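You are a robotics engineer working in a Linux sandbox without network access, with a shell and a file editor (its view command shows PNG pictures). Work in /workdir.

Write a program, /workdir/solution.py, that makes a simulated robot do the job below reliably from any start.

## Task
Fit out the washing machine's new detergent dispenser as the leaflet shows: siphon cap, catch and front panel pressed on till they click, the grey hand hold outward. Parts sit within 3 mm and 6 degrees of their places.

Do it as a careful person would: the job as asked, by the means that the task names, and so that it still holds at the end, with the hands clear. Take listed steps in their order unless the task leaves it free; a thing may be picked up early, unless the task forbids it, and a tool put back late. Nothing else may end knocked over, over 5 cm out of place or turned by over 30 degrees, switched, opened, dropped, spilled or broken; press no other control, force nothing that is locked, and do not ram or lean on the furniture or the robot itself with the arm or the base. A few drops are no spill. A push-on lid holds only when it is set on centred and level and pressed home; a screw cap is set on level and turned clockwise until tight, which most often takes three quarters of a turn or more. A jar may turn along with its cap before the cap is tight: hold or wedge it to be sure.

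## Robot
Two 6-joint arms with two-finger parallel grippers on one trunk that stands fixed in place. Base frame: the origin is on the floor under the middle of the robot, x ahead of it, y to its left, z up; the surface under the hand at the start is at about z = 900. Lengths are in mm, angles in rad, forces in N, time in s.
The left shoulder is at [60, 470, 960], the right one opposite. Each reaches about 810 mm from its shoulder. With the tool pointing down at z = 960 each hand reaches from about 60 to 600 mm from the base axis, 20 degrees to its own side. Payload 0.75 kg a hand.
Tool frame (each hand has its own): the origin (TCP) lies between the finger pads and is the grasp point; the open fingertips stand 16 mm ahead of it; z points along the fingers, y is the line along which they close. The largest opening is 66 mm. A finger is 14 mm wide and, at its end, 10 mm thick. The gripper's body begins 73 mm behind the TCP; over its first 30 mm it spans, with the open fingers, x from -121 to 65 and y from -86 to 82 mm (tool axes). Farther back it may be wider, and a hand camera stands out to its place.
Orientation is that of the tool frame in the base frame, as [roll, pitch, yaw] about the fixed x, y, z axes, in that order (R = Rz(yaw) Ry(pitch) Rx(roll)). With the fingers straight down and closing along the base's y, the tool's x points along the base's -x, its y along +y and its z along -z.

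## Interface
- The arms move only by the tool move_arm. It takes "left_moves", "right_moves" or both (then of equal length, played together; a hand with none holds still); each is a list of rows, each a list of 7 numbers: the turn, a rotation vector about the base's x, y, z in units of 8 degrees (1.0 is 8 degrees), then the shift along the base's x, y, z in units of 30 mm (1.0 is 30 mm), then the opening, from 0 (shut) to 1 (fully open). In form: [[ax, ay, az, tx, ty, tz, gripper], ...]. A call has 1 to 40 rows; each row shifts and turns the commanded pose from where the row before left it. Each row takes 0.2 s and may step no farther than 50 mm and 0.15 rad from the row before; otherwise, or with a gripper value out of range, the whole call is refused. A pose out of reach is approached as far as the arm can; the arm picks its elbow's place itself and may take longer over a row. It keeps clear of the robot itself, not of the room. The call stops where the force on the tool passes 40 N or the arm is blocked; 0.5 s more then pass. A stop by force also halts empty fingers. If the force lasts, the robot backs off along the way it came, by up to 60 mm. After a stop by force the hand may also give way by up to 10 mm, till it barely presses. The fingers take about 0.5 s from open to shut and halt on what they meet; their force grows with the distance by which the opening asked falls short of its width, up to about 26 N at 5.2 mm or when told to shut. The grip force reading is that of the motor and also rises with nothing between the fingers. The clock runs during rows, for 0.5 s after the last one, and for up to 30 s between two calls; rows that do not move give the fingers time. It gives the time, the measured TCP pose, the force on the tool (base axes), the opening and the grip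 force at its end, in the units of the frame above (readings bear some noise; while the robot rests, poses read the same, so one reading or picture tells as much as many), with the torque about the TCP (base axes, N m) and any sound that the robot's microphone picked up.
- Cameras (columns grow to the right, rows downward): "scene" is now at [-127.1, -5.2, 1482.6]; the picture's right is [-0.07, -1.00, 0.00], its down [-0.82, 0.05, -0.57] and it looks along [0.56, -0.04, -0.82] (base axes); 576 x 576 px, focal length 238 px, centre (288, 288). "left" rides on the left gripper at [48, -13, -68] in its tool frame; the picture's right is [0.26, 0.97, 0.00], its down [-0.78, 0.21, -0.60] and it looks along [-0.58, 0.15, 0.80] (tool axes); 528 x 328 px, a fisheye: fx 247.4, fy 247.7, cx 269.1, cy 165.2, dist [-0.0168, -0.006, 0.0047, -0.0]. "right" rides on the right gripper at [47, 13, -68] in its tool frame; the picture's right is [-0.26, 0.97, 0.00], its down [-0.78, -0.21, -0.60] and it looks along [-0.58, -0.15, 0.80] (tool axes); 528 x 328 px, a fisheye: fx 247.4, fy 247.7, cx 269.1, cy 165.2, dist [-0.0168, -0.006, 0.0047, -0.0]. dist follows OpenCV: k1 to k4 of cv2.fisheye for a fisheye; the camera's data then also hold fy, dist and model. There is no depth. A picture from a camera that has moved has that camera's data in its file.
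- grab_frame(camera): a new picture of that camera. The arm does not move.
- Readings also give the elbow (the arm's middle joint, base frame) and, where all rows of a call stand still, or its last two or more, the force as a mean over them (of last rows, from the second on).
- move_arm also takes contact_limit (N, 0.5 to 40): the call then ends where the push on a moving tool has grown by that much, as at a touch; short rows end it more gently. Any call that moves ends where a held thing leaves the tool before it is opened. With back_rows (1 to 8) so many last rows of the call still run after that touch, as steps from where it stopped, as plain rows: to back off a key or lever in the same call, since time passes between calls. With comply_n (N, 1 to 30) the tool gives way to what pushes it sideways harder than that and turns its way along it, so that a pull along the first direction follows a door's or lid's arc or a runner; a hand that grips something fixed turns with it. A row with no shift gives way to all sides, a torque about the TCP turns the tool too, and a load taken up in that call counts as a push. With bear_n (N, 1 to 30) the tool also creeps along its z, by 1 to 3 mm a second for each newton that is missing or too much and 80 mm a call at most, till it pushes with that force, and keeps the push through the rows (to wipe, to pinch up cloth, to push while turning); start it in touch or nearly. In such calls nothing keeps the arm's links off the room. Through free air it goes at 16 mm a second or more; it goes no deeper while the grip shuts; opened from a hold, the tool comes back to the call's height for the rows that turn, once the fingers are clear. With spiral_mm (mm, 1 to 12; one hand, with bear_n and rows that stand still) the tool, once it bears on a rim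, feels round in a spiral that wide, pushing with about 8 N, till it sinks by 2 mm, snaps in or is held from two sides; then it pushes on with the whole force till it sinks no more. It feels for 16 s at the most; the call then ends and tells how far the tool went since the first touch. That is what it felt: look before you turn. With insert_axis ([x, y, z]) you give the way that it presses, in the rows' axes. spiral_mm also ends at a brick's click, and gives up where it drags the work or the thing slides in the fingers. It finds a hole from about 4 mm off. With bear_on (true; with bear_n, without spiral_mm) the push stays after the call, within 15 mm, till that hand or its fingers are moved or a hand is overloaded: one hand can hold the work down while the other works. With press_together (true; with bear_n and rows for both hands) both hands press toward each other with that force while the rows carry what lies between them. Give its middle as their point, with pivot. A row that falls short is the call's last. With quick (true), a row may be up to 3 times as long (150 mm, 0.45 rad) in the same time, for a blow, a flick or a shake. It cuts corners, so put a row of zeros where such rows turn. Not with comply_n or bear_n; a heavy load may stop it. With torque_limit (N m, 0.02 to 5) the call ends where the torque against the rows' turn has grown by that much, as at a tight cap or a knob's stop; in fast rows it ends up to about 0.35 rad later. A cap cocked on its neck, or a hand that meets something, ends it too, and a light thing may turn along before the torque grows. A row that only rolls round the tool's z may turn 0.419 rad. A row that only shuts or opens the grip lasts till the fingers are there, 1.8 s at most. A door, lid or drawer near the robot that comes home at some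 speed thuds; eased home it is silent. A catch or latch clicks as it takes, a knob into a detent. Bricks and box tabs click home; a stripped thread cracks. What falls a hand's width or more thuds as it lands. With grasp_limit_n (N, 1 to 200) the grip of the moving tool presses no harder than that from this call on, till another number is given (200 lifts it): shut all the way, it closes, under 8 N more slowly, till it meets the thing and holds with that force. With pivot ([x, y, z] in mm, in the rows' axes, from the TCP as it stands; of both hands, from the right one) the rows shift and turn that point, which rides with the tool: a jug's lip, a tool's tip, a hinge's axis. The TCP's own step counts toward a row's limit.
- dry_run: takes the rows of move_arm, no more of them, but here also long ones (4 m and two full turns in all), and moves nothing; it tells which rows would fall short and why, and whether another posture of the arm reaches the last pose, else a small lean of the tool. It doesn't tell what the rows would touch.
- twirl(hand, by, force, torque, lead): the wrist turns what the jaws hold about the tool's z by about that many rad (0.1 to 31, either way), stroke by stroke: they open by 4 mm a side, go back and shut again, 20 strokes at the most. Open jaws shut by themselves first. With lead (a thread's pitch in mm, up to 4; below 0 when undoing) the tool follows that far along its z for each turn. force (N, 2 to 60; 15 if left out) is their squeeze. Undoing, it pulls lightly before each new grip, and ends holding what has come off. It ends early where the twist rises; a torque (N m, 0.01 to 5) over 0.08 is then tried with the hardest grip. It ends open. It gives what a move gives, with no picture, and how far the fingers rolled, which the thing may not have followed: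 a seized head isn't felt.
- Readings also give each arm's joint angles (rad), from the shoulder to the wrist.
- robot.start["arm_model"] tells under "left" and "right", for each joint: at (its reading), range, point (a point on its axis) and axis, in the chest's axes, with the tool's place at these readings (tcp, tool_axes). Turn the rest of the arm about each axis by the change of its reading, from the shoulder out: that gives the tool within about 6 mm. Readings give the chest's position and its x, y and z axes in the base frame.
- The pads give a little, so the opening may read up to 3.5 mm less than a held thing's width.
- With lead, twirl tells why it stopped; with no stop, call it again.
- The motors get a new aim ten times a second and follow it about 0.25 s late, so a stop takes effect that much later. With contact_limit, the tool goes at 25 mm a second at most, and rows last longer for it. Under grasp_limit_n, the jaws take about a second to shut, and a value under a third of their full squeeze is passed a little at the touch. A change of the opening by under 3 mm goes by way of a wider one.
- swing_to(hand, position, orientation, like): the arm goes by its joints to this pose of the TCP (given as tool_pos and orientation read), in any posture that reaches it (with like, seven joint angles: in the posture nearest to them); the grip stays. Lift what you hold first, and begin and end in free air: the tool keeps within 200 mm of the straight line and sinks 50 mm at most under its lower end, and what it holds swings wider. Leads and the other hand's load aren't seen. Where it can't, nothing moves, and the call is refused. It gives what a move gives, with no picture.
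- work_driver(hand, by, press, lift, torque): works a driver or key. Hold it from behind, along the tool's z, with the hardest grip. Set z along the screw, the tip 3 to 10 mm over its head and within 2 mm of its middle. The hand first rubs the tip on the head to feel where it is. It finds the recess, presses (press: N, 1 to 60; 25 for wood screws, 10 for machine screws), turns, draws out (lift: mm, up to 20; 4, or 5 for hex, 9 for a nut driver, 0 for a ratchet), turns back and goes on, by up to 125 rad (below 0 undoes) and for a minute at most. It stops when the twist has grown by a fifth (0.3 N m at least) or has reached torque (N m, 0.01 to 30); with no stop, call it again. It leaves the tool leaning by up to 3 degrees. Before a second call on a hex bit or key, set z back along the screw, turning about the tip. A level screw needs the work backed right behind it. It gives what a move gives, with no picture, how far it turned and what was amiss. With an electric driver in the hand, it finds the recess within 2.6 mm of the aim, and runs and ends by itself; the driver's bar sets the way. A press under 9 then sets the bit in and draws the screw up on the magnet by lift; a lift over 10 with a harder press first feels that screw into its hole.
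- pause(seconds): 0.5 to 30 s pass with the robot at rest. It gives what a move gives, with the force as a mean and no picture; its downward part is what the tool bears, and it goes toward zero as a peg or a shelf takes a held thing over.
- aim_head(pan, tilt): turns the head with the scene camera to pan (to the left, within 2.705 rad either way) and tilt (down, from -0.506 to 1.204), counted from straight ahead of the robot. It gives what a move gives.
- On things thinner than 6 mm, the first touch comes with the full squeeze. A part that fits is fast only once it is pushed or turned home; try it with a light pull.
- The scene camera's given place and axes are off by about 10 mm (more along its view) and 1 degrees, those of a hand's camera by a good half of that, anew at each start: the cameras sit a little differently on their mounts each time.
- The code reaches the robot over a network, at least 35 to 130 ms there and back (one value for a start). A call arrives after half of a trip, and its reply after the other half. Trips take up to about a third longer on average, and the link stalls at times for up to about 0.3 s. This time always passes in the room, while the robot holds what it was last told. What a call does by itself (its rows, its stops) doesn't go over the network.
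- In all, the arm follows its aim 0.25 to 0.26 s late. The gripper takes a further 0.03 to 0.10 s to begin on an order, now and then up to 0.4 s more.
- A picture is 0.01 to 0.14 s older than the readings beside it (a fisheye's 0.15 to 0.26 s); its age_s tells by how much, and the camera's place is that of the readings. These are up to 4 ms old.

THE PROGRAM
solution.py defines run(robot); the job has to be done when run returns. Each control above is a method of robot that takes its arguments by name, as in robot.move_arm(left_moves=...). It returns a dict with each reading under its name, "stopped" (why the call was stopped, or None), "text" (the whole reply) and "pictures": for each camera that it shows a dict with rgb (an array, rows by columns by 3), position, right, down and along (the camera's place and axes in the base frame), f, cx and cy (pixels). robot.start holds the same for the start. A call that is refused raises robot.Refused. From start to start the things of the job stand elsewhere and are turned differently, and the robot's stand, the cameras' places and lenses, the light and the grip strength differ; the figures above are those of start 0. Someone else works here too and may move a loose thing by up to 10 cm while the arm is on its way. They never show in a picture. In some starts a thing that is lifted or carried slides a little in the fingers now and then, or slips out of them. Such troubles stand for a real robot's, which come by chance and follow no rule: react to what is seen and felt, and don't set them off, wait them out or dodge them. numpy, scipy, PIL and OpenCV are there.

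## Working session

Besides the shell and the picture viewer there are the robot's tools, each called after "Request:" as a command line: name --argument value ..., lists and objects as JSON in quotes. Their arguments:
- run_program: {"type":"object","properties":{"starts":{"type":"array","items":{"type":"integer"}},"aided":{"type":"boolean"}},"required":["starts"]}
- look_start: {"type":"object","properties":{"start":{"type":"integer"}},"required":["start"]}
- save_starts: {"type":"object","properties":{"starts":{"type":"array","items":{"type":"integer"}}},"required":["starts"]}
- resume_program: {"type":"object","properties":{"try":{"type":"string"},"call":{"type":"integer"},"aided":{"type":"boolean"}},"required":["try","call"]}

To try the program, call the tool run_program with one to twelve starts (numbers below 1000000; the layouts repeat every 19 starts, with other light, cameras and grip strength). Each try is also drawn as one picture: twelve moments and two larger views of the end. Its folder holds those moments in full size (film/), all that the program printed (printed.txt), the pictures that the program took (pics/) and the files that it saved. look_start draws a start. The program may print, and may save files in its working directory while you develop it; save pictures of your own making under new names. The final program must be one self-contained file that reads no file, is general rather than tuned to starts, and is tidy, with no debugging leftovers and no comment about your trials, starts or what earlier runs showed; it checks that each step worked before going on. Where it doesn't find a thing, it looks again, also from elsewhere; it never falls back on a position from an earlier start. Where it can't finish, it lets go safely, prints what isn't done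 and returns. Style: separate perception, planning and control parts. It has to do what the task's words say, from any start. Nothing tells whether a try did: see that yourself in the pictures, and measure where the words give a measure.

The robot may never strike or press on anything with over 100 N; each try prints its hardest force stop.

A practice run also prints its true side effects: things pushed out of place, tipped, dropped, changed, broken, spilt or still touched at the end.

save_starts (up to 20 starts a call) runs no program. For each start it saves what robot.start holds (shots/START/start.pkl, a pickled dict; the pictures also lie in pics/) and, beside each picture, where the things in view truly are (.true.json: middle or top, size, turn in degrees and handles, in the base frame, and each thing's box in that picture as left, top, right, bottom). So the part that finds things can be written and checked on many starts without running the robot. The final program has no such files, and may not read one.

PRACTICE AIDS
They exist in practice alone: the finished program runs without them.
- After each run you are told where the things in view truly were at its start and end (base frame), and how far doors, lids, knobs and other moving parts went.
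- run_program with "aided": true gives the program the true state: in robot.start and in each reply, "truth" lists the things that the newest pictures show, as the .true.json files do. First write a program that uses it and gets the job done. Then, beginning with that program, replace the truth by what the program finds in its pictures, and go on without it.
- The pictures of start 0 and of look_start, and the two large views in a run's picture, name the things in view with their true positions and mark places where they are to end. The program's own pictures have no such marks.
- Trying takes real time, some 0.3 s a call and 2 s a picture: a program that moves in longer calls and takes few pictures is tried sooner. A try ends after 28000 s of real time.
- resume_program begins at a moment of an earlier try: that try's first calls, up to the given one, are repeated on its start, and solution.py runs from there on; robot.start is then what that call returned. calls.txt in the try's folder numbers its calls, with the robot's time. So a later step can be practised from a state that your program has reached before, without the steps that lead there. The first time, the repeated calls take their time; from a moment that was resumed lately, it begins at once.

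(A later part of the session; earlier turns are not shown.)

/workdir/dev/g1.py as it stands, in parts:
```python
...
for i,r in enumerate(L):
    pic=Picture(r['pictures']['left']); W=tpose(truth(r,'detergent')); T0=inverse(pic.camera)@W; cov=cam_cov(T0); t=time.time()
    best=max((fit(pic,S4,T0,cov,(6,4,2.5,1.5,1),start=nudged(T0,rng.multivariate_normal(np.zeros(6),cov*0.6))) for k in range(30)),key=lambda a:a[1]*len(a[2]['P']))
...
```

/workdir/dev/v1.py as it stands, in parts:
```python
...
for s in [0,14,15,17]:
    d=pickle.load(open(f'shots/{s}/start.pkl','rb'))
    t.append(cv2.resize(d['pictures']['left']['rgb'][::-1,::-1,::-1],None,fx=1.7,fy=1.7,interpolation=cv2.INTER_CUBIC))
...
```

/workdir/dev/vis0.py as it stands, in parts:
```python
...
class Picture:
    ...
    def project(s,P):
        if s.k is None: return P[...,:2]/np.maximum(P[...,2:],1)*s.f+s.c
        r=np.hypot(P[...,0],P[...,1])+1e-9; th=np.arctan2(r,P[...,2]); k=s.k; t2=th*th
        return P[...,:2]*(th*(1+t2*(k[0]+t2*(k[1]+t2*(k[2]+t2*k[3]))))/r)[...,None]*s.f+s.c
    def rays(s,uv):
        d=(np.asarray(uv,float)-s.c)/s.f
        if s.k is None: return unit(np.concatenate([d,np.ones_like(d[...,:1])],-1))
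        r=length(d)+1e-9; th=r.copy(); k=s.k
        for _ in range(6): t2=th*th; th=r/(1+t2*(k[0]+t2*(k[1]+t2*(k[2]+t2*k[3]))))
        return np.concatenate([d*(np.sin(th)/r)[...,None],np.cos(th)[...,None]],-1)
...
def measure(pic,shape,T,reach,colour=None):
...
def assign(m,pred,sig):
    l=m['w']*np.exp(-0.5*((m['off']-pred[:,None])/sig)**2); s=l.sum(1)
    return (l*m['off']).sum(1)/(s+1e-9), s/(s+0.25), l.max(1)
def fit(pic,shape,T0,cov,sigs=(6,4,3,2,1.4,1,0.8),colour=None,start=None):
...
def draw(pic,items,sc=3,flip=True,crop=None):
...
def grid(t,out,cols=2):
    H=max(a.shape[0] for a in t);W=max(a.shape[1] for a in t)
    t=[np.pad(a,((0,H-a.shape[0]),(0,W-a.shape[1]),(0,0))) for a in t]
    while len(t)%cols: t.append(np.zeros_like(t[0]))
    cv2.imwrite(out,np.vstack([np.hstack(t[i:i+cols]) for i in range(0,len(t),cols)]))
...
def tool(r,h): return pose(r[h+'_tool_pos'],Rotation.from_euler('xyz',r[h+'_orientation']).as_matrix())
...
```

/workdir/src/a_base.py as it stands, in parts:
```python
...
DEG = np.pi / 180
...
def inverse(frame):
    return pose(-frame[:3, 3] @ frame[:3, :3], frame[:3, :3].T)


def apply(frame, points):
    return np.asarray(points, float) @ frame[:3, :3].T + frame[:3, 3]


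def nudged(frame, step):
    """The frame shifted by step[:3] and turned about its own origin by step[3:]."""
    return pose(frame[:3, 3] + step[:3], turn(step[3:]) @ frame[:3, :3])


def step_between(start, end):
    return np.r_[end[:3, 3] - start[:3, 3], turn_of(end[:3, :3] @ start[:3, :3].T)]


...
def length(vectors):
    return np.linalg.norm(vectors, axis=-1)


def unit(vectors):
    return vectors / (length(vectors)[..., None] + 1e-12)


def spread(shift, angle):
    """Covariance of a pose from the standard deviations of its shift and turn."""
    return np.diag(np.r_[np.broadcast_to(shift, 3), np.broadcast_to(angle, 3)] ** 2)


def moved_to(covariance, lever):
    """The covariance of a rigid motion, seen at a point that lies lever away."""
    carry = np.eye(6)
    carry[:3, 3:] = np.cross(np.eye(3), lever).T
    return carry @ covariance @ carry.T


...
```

View /workdir/view/a.png

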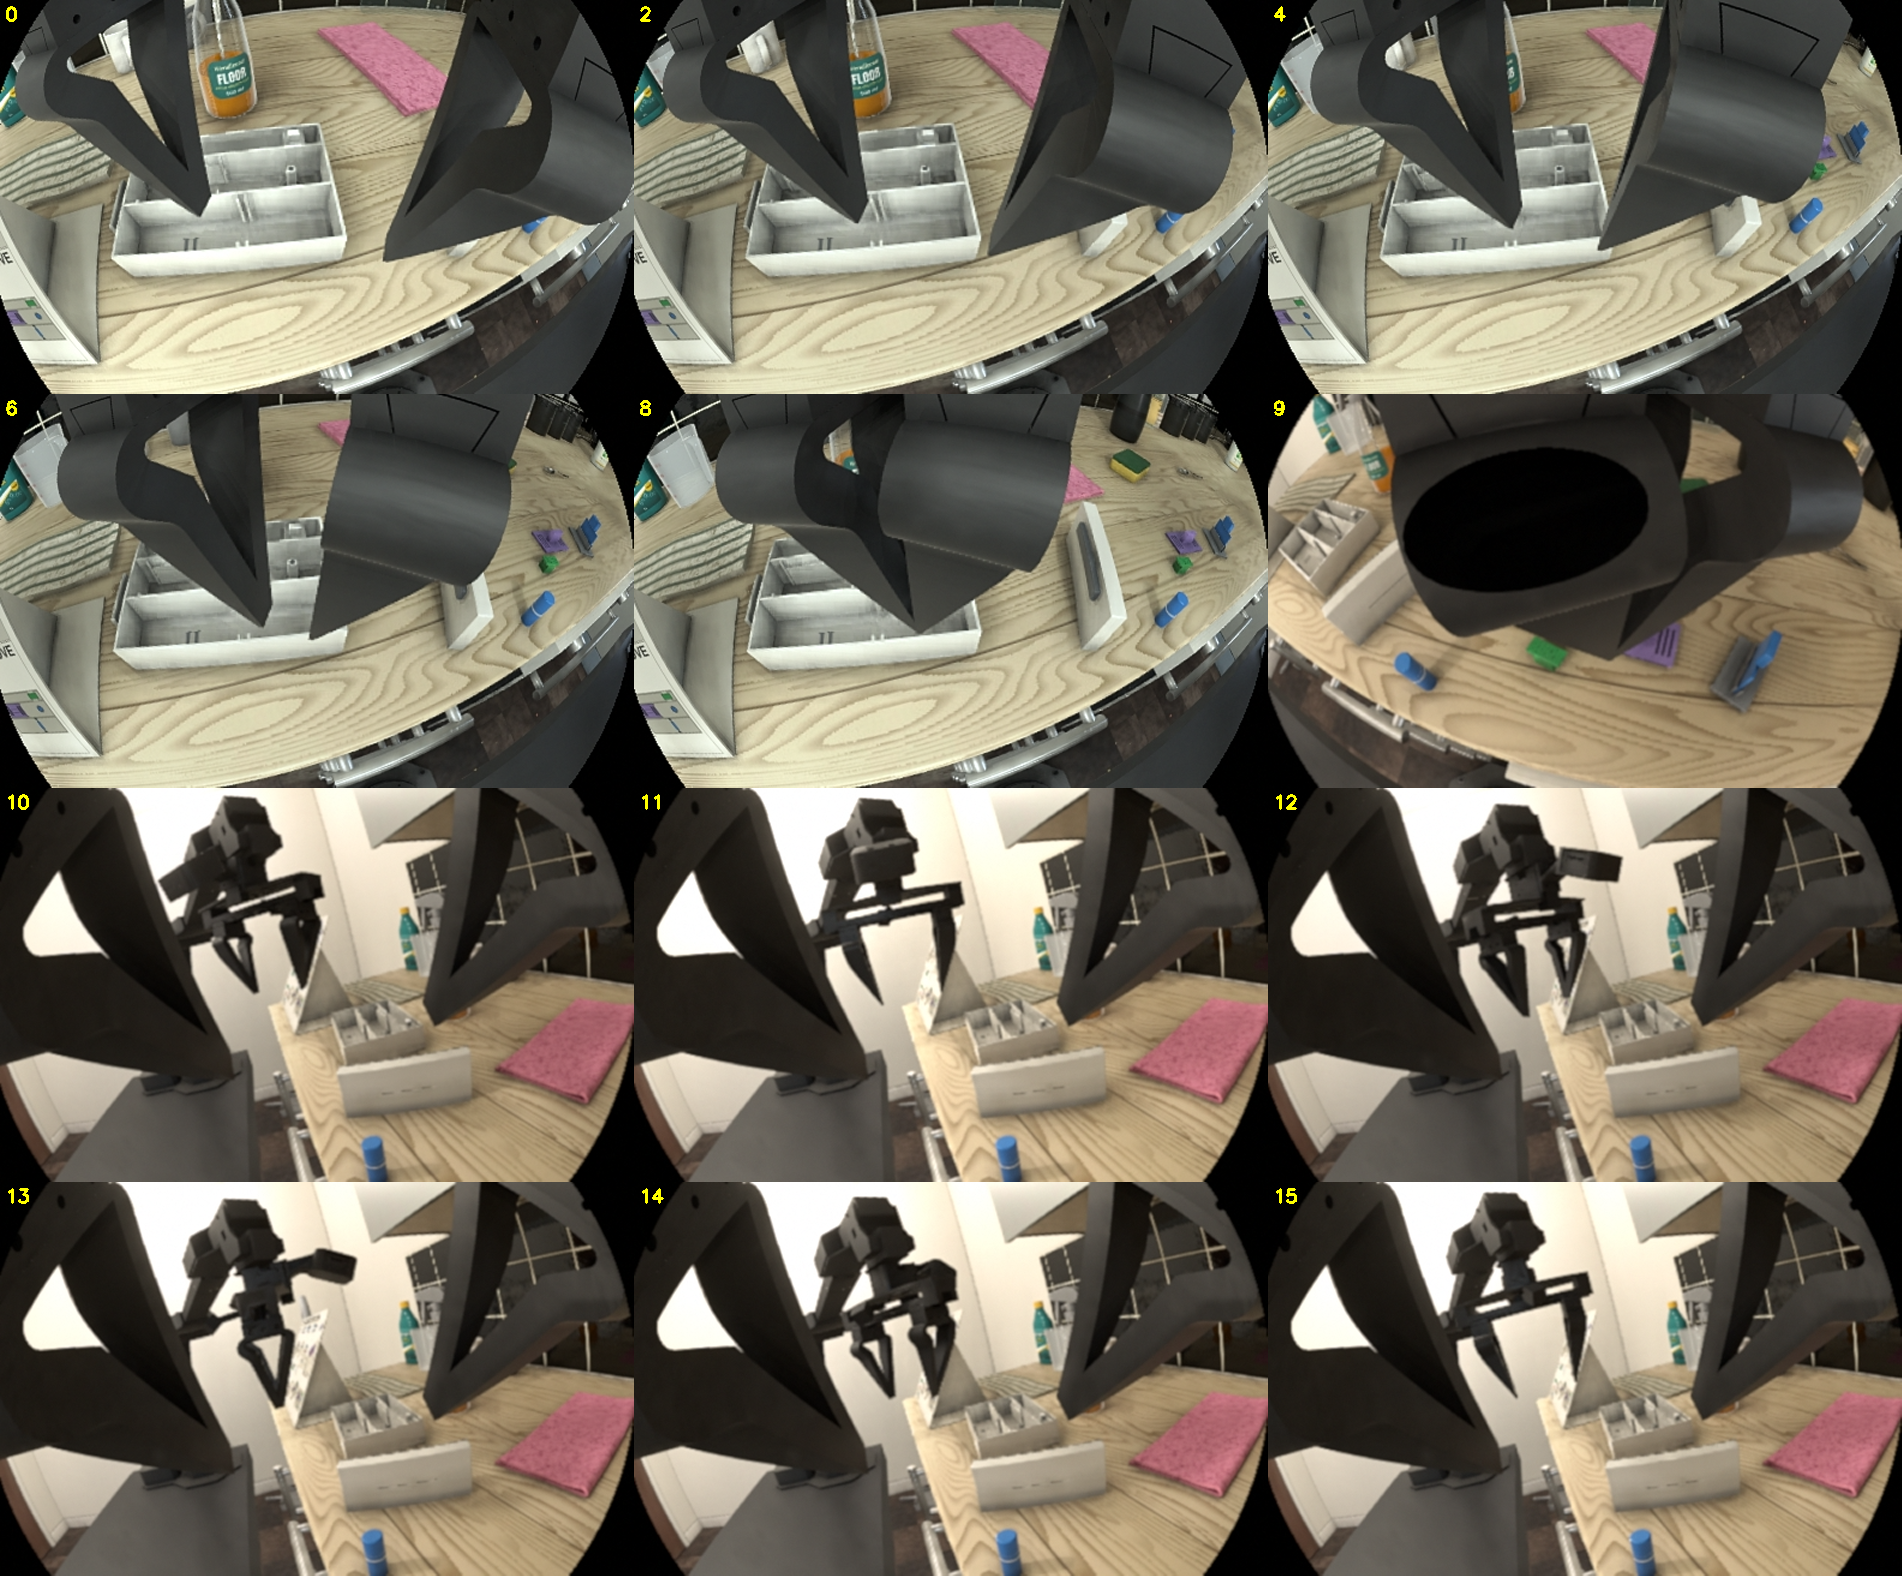

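```bash
cd /workdir; cat > dev/g2.py <<'E'
from vis0 import *
L=pickle.load(open('runs/005_start3/log.pkl','rb'))
ims=[]
for i in (0,4):
    r=L[i]; print(r['last']['left_opening'])
    im=r['pictures']['left']['rgb'][:,:,::-1]; im=(255*(im/255.)**0.5).astype(np.uint8)
    im=cv2.resize(im,None,fx=3,fy=3,interpolation=cv2.INTER_CUBIC)[270:]
    for u in range(0,528,20):
        cv2.line(im,(u*3+1,0),(u*3+1,8),(0,0,255),1); cv2.putText(im,str(u),(u*3-10,22),0,0.4,(0,0,255))
    for v in range(100,328,20):
        cv2.line(im,(0,v*3+1-270),(8,v*3+1-270),(0,0,255),1); cv2.putText(im,str(v),(10,v*3+5-270),0,0.4,(0,0,255))
    ims.append(im)
grid(ims,'view/a.png',1)
print([L[i]['last']['left_opening'] for i in (0,2,4,6,8)],[L[i]['last']['right_opening'] for i in (1,3,5,7,9)])
E
python3 dev/g2.py
```

```text
66.0
30.0
[66.0, 46.1, 30.0, 16.1, 0.1] [66.1, 45.9, 30.1, 16.8, 0.0]
```

View /workdir/view/a.png

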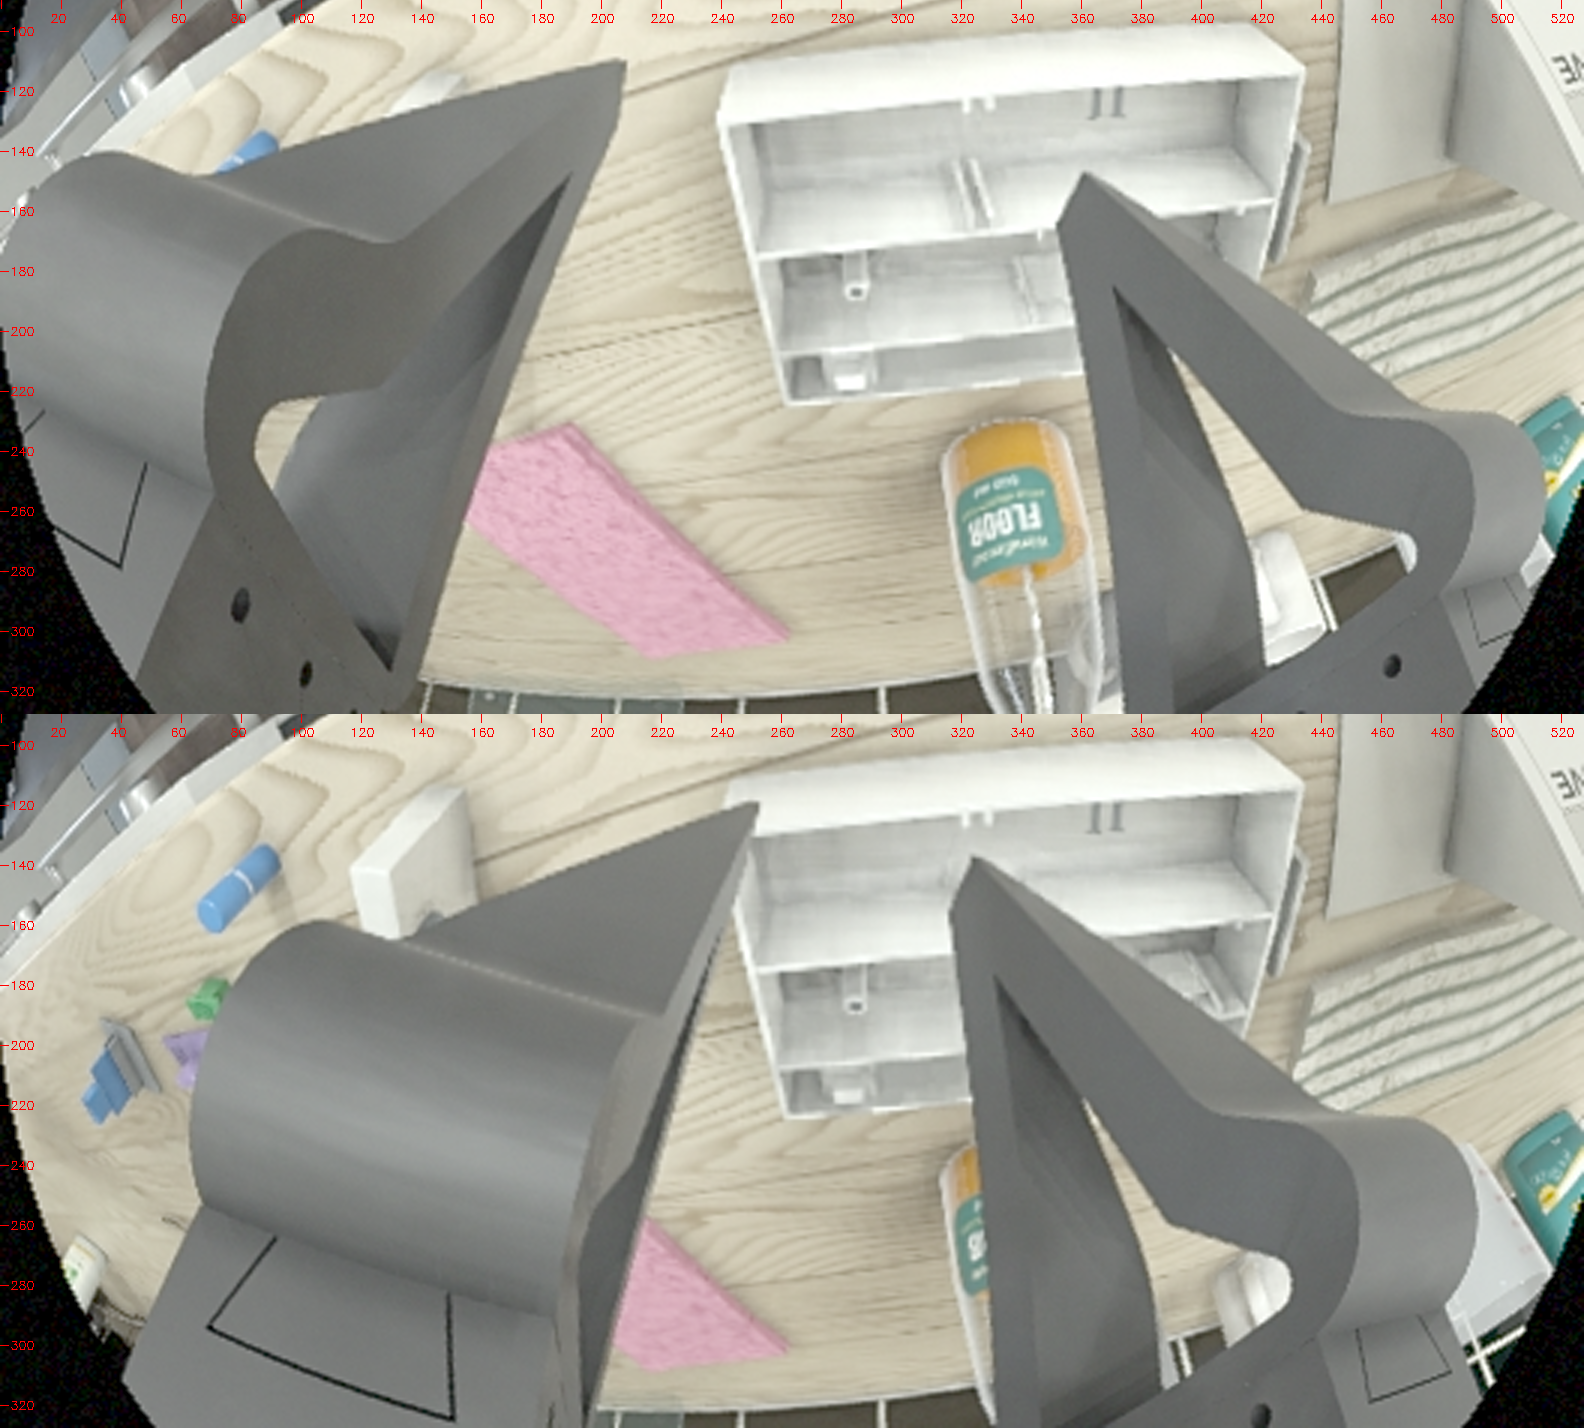

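```bash
cd /workdir; cat > dev/g3.py <<'E'
from vis0 import *
from scipy.optimize import least_squares
np.set_printoptions(suppress=True,precision=2,linewidth=150)
L=pickle.load(open('runs/005_start3/log.pkl','rb'))
pic=Picture(L[0]['pictures']['left'])
def px(x,y,k): return ((x+.5)/3-.5,(y-714*k+270+.5)/3-.5)
# name, side, opening, pixel
O=[('A',-1,66,px(626,61,0)),('B',-1,66,px(617,119,0)),('C',-1,66,px(573,172,0)),('D',-1,66,px(400,241,0)),('E',-1,66,px(385,384,0)),('Do',-1,66,px(219,176,0)),
('A',1,66,px(1084,172,0)),('B',1,66,px(1057,225,0)),('C',1,66,px(1113,285,0)),('D',1,66,px(1340,410,0)),('E',1,66,px(1303,507,0)),
('A',-1,30,px(758,802,1)),('D',-1,30,px(665,1013,1)),('Do',-1,30,px(405,939,1)),
('A',1,30,px(974,856,1)),('B',1,30,px(949,912,1)),('C',1,30,px(996,974,1)),('D',1,30,px(1210,1108,1)),('E',1,30,px(1167,1219,1)),('Do',1,30,px(1340,1110,1)),
('H',-1,66,px(214,495,0)),('H',1,66,px(1440,597,0)),('H',-1,30,px(560,1320,1)),('H',1,30,px(1320,1342,1)),('Ho',-1,30,px(205,1205,1)),('Ho',1,30,px(1445,1312,1)),
('S',-1,66,px(240,605,0)),('S',1,66,px(1392,665,0)),('S',1,30,px(1260,1416,1))]
N=['A','B','C','D','E','Do','H','Ho','S']
C0=inverse(tool(L[0]['last'],'left'))@pic.camera
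def res(v):
    C=nudged(C0,v[:6]); P=v[6:].reshape(-1,3); r=[]
    for n,s,o,uv in O:
        p=P[N.index(n)]; r+=list(pic.project(apply(inverse(C),[p[0],s*(o/2+p[1]),p[2]]))-uv)
    r+=[P[0,1]*10,(P[0,0]+P[1,0])*10,(P[0,2]+P[1,2]-32)*10]+list(v[3:6]/(0.7*DEG))
    return np.array(r)
v=least_squares(res,np.r_[np.zeros(6),np.array([[4,0,16],[-4,0,16],[0,0,0],[20,0,-30],[10,0,-30],[20,15,-30],[25,0,-55],[25,15,-55],[10,0,-60]]).ravel()]).x
print(v[:3],v[3:6]/DEG,nudged(C0,v[:6])[:3,3]); print(dict(zip(N,v[6:].reshape(-1,3)))); print(res(v))
C=nudged(C0,v[:6])
def onplane(x,y,k,yy):
    d=C[:3,:3]@pic.rays(px(x,y,k)); return C[:3,3]+d*(yy-C[1,3])/d[1]
print('-x edge',[onplane(*a) for a in[(418,682,0,-33),(500,450,0,-33),(1117,700,0,33),(1090,400,0,33),(995,1420,1,15)]])
print('bulge',[onplane(*a) for a in[(320,230,0,-33),(245,275,0,-33),(210,360,0,-33),(204,440,0,-33),(140,670,0,-33),(1420,420,0,33),(1470,480,0,33),(1470,550,0,33),(391,670,0,-33),(255,440,0,-33)]])
E
python3 dev/g3.py
```

```text
[-0.11 -6.96 -4.53] [ 0.25 -0.    0.16] [ 48.53 -19.7  -72.99]
{'A': array([ 5.31,  0.07, 15.14]), 'B': array([-5.31,  0.85, 16.86]), 'C': array([-1.41,  2.35, -2.26]), 'D': array([ 16.96,   5.68, -39.75]), 'E': array([  8.21,   5.77, -44.57]), 'Do': array([ 17.  ,  23.62, -38.14]), 'H': array([ 16.99,   7.72, -60.57]), 'Ho': array([ 16.77,  26.58, -60.54]), 'S': array([  9.63,   8.  , -63.34])}
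[ 1.26  0.24  0.05  1.32  0.1  -0.43 -0.62 -0.33  0.14 -0.42 -3.06 -0.61  0.11 -0.18 -0.25 -0.96 -0.08  0.26  0.12 -0.27 -0.04  0.06  1.51  0.71
  0.19  0.56  1.25 -0.09  0.26 -0.08  0.86 -0.33 -0.02  0.22 -0.53 -0.26  0.04  0.49 -2.25  0.03  0.52  0.31  0.66 -0.19 -0.47  0.67 -0.34 -1.21
 -0.15  0.32 -0.16 -0.58  0.39 -0.74  0.07  0.67  0.29  0.48  0.67  0.    0.    0.35 -0.    0.23]
-x edge [array([ -2.49, -33.  , -61.23]), array([ -6.59, -33.  , -37.97]), array([-20.06,  33.  , -52.36]), array([-10.91,  33.  , -14.76]), array([-15.33,  15.  , -53.48])]
bulge [array([ 31.53, -33.  , -55.57]), array([ 33.29, -33.  , -60.07]), array([ 32.33, -33.  , -62.75]), array([ 30.54, -33.  , -64.38]), array([ 28.56, -33.  , -71.42]), array([ 25.96,  33.  , -49.5 ]), array([ 27.17,  33.  , -56.34]), array([ 24.65,  33.  , -60.64]), array([  4.34, -33.  , -62.59]), array([ 27.99, -33.  , -62.41])]
```

```bash
cd /workdir; cat > dev/ba.py <<'E'
from vis0 import *
np.set_printoptions(suppress=True,precision=2,linewidth=170)
def bundle(make,p,free,views,sigs,prior_sd=3.0,colour=None,verbose=True,groups=None):
    """views: list of [pic, T, T0, cov, extra]; make(p,extra)->shape; groups: views sharing a pose"""
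    p=dict(p); p0=dict(p); groups=groups or list(range(len(views))); G=max(groups)+1; n=len(free)
    for sig in sigs:
        cache={}; Ms=[]
        for (pic,T,T0,cov,ex),g in zip(views,groups):
            key=repr(ex)
            if key not in cache: cache[key]=(make(p,ex),[make({**p,k:p[k]+1e-5},ex) for k in free])
            S,Sd=cache[key]; m=measure(pic,S,T,np.ceil(2.5*sig),colour); eye=inverse(T)[:3,3]
            def allpts(s):
                P=s.edges_from(eye)[0]; A=np.full((len(s.last_seen),3),np.nan); A[s.last_seen]=P; return A
            A=allpts(S)[m['idx']]; Jp=np.zeros((len(A),n))
            for k,s in enumerate(Sd):
                B=allpts(s)
                if len(B)!=len(S.last_seen): print('count',free[k]); continue
                d=np.nan_to_num((B[m['idx']]-A)/1e-5); d[length(d)>20]=0; Jp[:,k]=((d@T[:3,:3].T)*m['J3']).sum(1)
            Ms.append((m,np.c_[Jp,m['J3'],np.cross(m['Pc']-T[:3,3],m['J3'])],np.r_[np.arange(n),n+6*g+np.arange(6)]))
        d=np.zeros(n+6*G)
        for it in range(8):
            H=np.zeros((len(d),len(d))); b=np.zeros(len(d)); H[:n,:n]+=np.eye(n)/prior_sd**2; b[:n]-=np.array([p[k]-p0[k] for k in free])/prior_sd**2; Q=[]; done=set()
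            for (m,J,ix),(pic,T,T0,cov,ex),g in zip(Ms,views,groups):
                tg,w,q=assign(m,J@d[ix],sig); W=w/(sig*sig*4); Q.append(q.mean() if len(q) else 0)
                H[np.ix_(ix,ix)]+=(J.T*W)@J; b[ix]+=(J.T*W)@tg
                if g not in done:
                    done.add(g); I=np.linalg.inv(cov); H[np.ix_(ix[n:],ix[n:])]+=I; b[ix[n:]]-=I@step_between(T0,T)
            d=np.linalg.solve(H,b)
        for k,f in enumerate(free): p[f]+=d[k]
        for v,g in zip(views,groups): v[1]=nudged(v[1],d[n+6*g:n+6*g+6])
        if verbose: print(sig,'q',np.mean(Q).round(3))
    sd=np.sqrt(np.diag(np.linalg.inv(H))[:n])
    print(', '.join(f'{k}={p[k]:.2f}({s:.2f})' for k,s in zip(free,sd)))
    return p,Q
class Wire:
    def __init__(s,segs):
        P=[];T=[];I=[]
        for a,b,i,n in segs:
            a,b=np.array(a,float),np.array(b,float); t=(np.arange(n)+.5)[:,None]/n
            P.append(a+t*(b-a)); T.append(unit(b-a)+0*t); I.append(np.array(i,float)+0*t)
        s.P,s.T,s.I=map(np.concatenate,(P,T,I)); s.last_seen=np.ones(len(s.P),bool)
    def edges_from(s,eye): return s.P,s.T,s.I,np.ones(len(s.P),int)
E
cat > dev/g4.py <<'E'
from ba import *
FP=dict(ax=5.3,az=16,bz=16,by=0,gx=-14,gy=6,oy=2,dx=17,dy=23.6,oz=16)
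def fingers(p,o):
    g=type('P',(),p); segs=[]
    for s in(-1,1):
        f=lambda x,y,z:(x,s*(o/2+y),z)
        A,B,G,Ao,Do=f(g.ax,0,g.az),f(-g.ax,g.by,g.bz),f(g.gx,g.gy,-45),f(g.ax,g.oy,g.oz),f(g.dx,g.dy,-38)
        segs+=[(A,B,(0,0,-1),10),(Ao,tuple(np.array(Ao)*0.25+0.75*np.array(Do)),(0,-s,0),40)]
        if o>40 or s*SGN>0: segs+=[(B,G,(1,0,0),40)]
    return Wire(segs)
def make(p,ex):
    global SGN; SGN=ex[1]; return fingers(p,ex[0])
views=[]; groups=[]; rng=np.random.default_rng(0); names=[]
def add(d,c,h,g=None):
    pic=Picture(c); pic.mask[:]=False; pic.col=np.sqrt(pic.col+10)*16
    T0=inverse(pic.camera)@tool(d,h); cov=moved_to(spread(4,0.6*DEG),T0[:3,3]); ex=(round(d[h+'_opening']),1 if h=='left' else -1); S=make(FP,ex)
    if g is None:
        T=max((fit(pic,S,T0,cov,(8,5,3,2,1),colour=-np.ones(3),start=nudged(T0,rng.multivariate_normal(np.zeros(6),cov))) for k in range(25)),key=lambda a:a[1])[0]
        g=max(groups+[-1])+1
    else: T=views[groups.index(g)][1]
    views.append([pic,T,T0,cov,ex]); groups.append(g); return g
for s in range(19):
    d=pickle.load(open(f'shots/{s}/start.pkl','rb'))
    for h in('left','right'): add(d,d['pictures'][h],h); names.append((s,h))
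L=pickle.load(open('runs/005_start3/log.pkl','rb'))
for k,h in enumerate(('left','right')):
    g=None
    for i in (0,2,4): g=add(L[i+k]['last'],L[i+k]['pictures'][h],h,g); names.append((i,h))
p,Q=bundle(make,FP,['ax','bz','by','gx','gy','oy','dx','dy'],views,(3,2,1.5,1,1,.8,.8),colour=-np.ones(3),groups=groups)
for v,n,q in zip(views,names,Q):
    C=inverse(v[1]); d=step_between(inverse(v[2]),C); print(n,round(q,2),C[:3,3],d[:3],d[3:]/DEG)
grid([draw(views[i][0],[(make(p,views[i][4]),views[i][1],(0,0,255))],1.8) for i in(0,11,38,43)],'view/a.png')
E
python3 dev/g4.py
```

```text
3 q 0.712
2 q 0.838
1.5 q 0.88
1 q 0.873
1 q 0.873
0.8 q 0.868
0.8 q 0.868
ax=4.85(0.09), bz=15.98(0.33), by=0.04(0.11), gx=-26.06(0.37), gy=5.75(0.18), oy=2.29(0.40), dx=16.12(0.23), dy=24.68(0.56)
(0, 'left') 0.8 [ 42.61 -14.38 -65.36] [-5.38 -0.92  2.79] [-0.02  0.19 -0.64]
(0, 'right') 0.84 [ 44.44  14.85 -70.6 ] [-2.32  1.52 -2.54] [0.35 0.23 0.16]
(1, 'left') 0.87 [ 37.28 -10.69 -62.86] [-10.84   2.76   5.64] [-0.52 -0.65  0.16]
(1, 'right') 0.82 [ 53.23   6.52 -65.47] [ 6.55 -6.42  2.62] [-0.42  0.13  0.31]
(2, 'left') 0.86 [ 40.58 -12.78 -61.37] [-7.46 -0.93  7.02] [-0.03 -0.32  0.38]
(2, 'right') 0.84 [ 50.    15.25 -65.81] [2.56 3.32 2.46] [-0.59  0.34  0.28]
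(3, 'left') 0.92 [ 47.55 -19.49 -71.98] [-0.47 -7.71 -3.64] [0.05 0.32 0.18]
(3, 'right') 0.89 [ 36.26  17.46 -66.58] [-10.76   5.6    1.42] [-0.43 -0.17 -0.09]
(4, 'left') 0.89 [ 46.77 -14.44 -67.75] [-1.62 -1.99  0.55] [ 0.43  0.33 -0.46]
(4, 'right') 0.82 [ 48.83  14.09 -77.26] [ 1.96  1.85 -9.28] [-0.3   0.2   0.37]
(5, 'left') 0.91 [ 47.02 -14.44 -73.81] [-1.34 -3.23 -5.1 ] [-0.27 -0.07  0.35]
(5, 'right') 0.91 [ 44.07  11.24 -69.27] [-3.28 -0.04 -0.9 ] [-0.48 -0.22 -0.46]
(6, 'left') 0.9 [ 48.38 -16.3  -66.98] [ 1.82 -3.54  1.39] [-0.01  0.35  0.3 ]
(6, 'right') 0.89 [ 47.75  15.22 -76.87] [-0.5   2.41 -8.34] [-0.25  0.14  0.67]
(7, 'left') 0.9 [ 40.07 -15.   -63.72] [-8.07 -1.76  4.56] [-0.54 -0.28  0.19]
(7, 'right') 0.84 [ 54.4   18.62 -72.45] [ 7.68  5.53 -4.27] [ 0.18 -0.72 -0.57]
(8, 'left') 0.89 [ 44.81  -5.08 -62.83] [-3.68  7.3   5.44] [-0.68 -0.48  0.11]
(8, 'right') 0.88 [ 36.21  11.52 -62.07] [-10.71  -0.13   6.02] [ 0.08 -0.29 -0.4 ]
(9, 'left') 0.91 [ 43.34 -17.11 -70.41] [-4.35 -5.7  -1.89] [-0.18 -0.18 -0.42]
(9, 'right') 0.83 [ 39.85   8.07 -62.05] [-7.74 -3.41  6.12] [-0.32  0.03  0.13]
(10, 'left') 0.83 [ 45.56  -8.88 -68.12] [-2.07  2.98  0.4 ] [-0.29 -0.26 -0.23]
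(10, 'right') 0.85 [ 47.24  10.84 -65.41] [-0.41 -0.91  2.82] [-0.03 -0.38 -0.12]
(11, 'left') 0.93 [ 40.85 -11.68 -61.5 ] [-5.81  0.91  6.98] [0.   0.19 0.11]
(11, 'right') 0.94 [ 42.58  14.05 -64.55] [-5.84  1.15  3.42] [ 0.14 -0.43 -0.64]
(12, 'left') 0.9 [ 44.32 -15.33 -69.57] [-2.9  -2.08 -1.46] [ 0.01  0.12 -0.38]
(12, 'right') 0.87 [ 48.34  17.06 -71.62] [ 1.52  3.94 -3.47] [ 0.19 -0.22 -0.14]
(13, 'left') 0.88 [ 46.84 -12.96 -63.36] [-0.11 -0.5   4.68] [ 0.1   0.24 -0.03]
(13, 'right') 0.91 [ 50.16  13.78 -69.61] [ 2.39  0.77 -1.17] [ 0.11 -0.16 -0.64]
(14, 'left') 0.9 [ 46.79 -15.01 -74.13] [-0.55 -1.59 -5.63] [-0.4   0.09 -0.43]
(14, 'right') 0.8 [ 35.58  14.91 -64.3 ] [-12.57   1.63   3.83] [-0.29 -0.27  0.2 ]
(15, 'left') 0.86 [ 51.18 -15.4  -69.12] [ 3.72 -1.92 -0.87] [ 0.23 -0.01 -0.05]
(15, 'right') 0.85 [ 45.03  13.61 -69.  ] [-2.55  0.08 -1.  ] [ 0.02 -0.09 -0.08]
(16, 'left') 0.93 [ 40.41 -11.08 -70.29] [-6.75  0.77 -1.89] [-0.47 -0.49  0.53]
(16, 'right') 0.92 [ 54.45  13.98 -76.94] [ 6.69  2.01 -9.93] [ 0.32 -0.06 -0.38]
(17, 'left') 0.86 [ 45.82 -13.71 -68.02] [-2.13 -0.05  0.22] [-0.4  -0.09 -0.14]
(17, 'right') 0.84 [ 32.79   6.64 -47.21] [-13.88  -6.8   20.94] [-0.29 -0.69  0.05]
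(18, 'left') 0.92 [ 45.52 -12.55 -73.96] [-2.1  -1.13 -5.45] [ 0.48 -0.61  0.1 ]
(18, 'right') 0.86 [ 48.51   9.03 -69.8 ] [ 0.93 -2.52 -1.53] [ 0.45 -0.07 -0.19]
(0, 'left') 0.88 [ 47.44 -19.46 -72.19] [-1.2  -6.72 -3.73] [0.13 0.49 0.2 ]
(2, 'left') 0.88 [ 47.44 -19.46 -72.19] [-1.29 -6.67 -3.63] [0.12 0.51 0.21]
(4, 'left') 0.84 [ 47.44 -19.46 -72.19] [-1.02 -6.86 -4.03] [0.08 0.46 0.23]
(0, 'right') 0.83 [ 36.25  17.39 -66.61] [-11.36   5.78   1.88] [-0.49 -0.18 -0.09]
(2, 'right') 0.81 [ 36.25  17.39 -66.61] [-11.3    5.83   1.7 ] [-0.44 -0.12 -0.1 ]
(4, 'right') 0.72 [ 36.25  17.39 -66.61] [-11.51   5.5    1.56] [-0.48 -0.13 -0.1 ]
```

View /workdir/view/a.png

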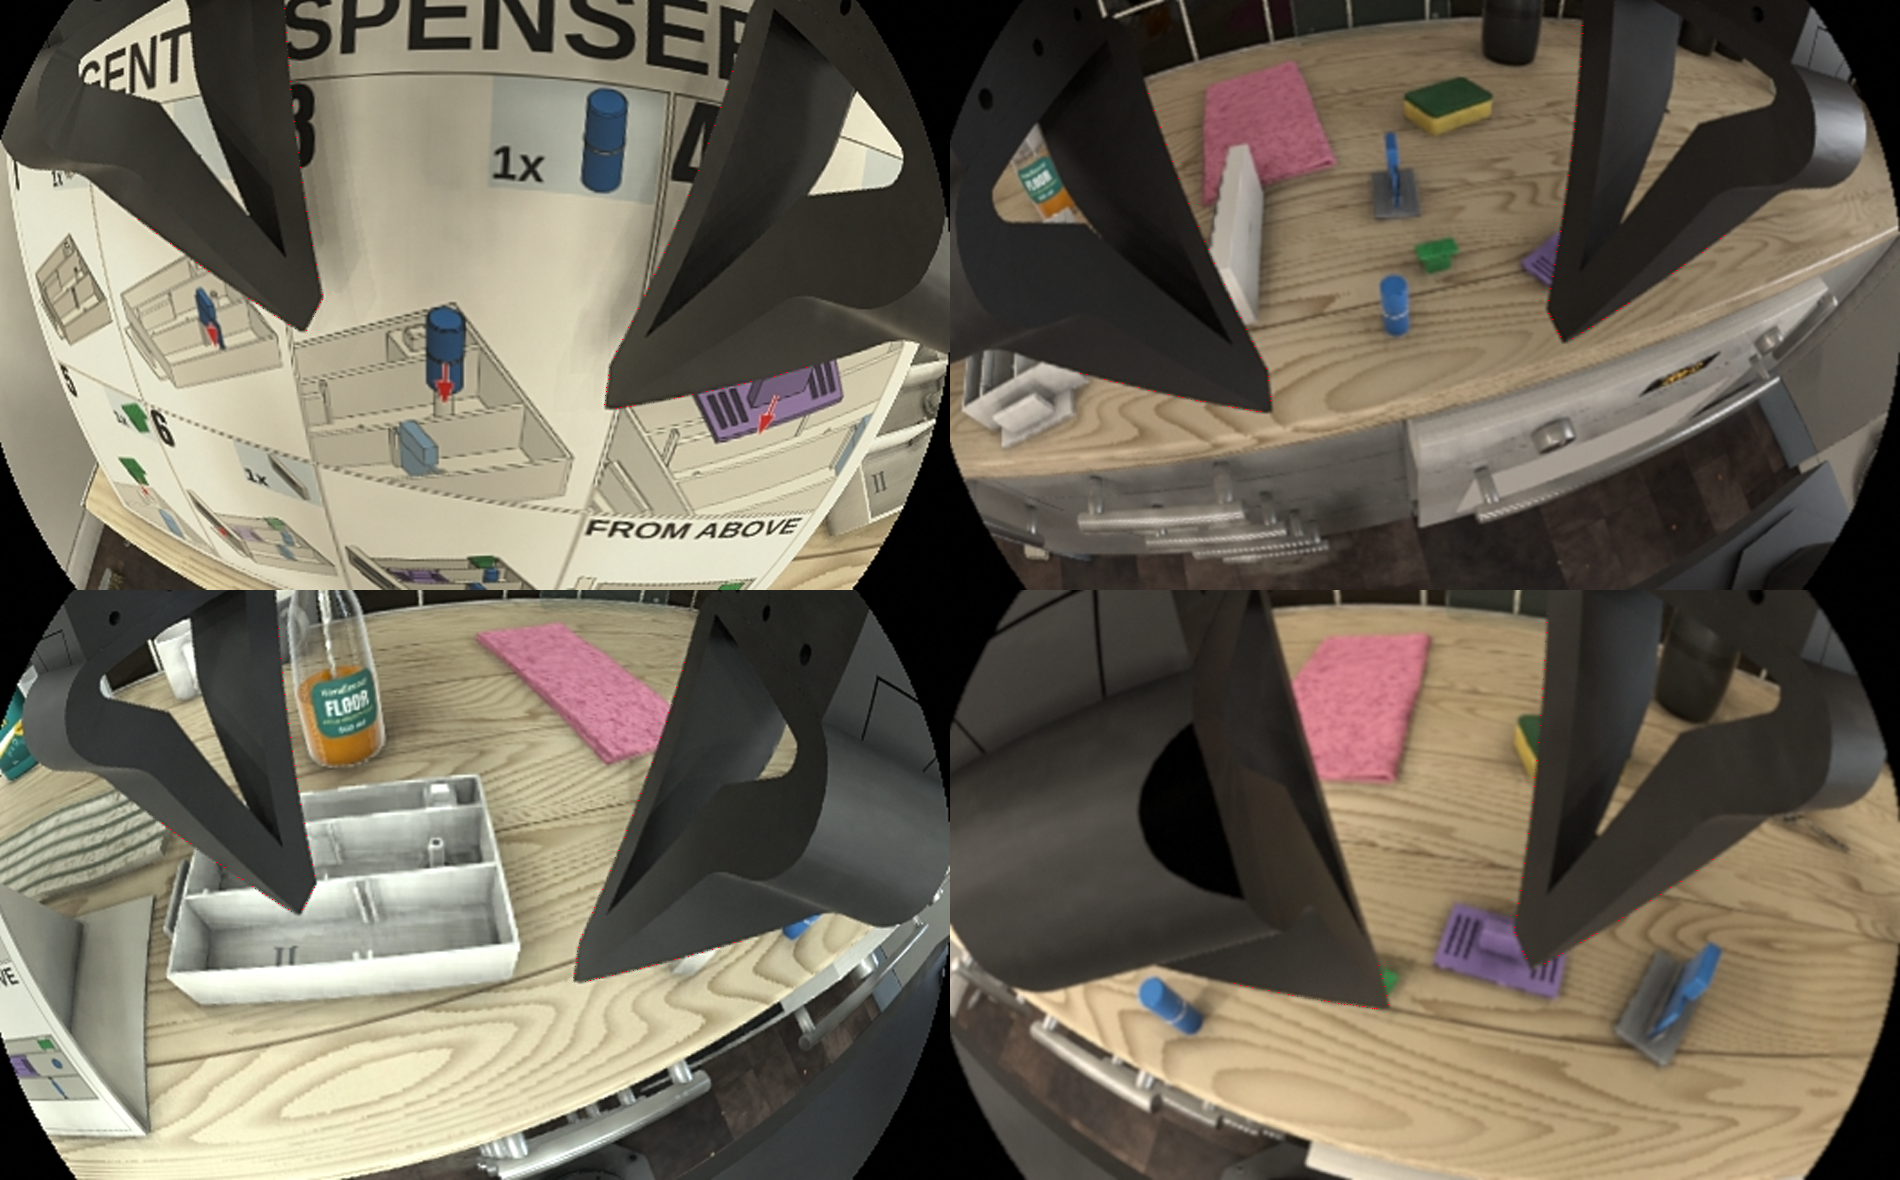

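```bash
cd /workdir; cat > dev/g5.py <<'E'
from vis0 import *
ims=[]
for s in range(19):
    d=pickle.load(open(f'shots/{s}/start.pkl','rb')); pic=Picture(d['pictures']['scene'])
    xx,yy=np.meshgrid(np.arange(750,200,-3.),np.arange(750,-650,-3.),indexing='ij')
    uv=pic.project(apply(inverse(pic.camera),np.stack([xx,yy,xx*0+900],-1))).astype(np.float32)
    im=cv2.remap(pic.rgb,uv[...,0],uv[...,1],cv2.INTER_LINEAR); f=cv2.GaussianBlur(im.astype(np.float32),(0,0),.7)+8
    c=np.log(f[...,2]/f[...,0]); w=np.median(c[60:110,170:]); 
    v=np.clip((c-w)*500+60,0,255).astype(np.uint8)
    ims+=[np.ascontiguousarray(im[:,:,::-1]),cv2.cvtColor(v,cv2.COLOR_GRAY2BGR)]; cv2.putText(ims[-2],str(s),(3,15),0,.5,(0,255,255))
grid(ims[:32],'view/a.png',4)
E
python3 dev/g5.py
```

```text
(no output)
```

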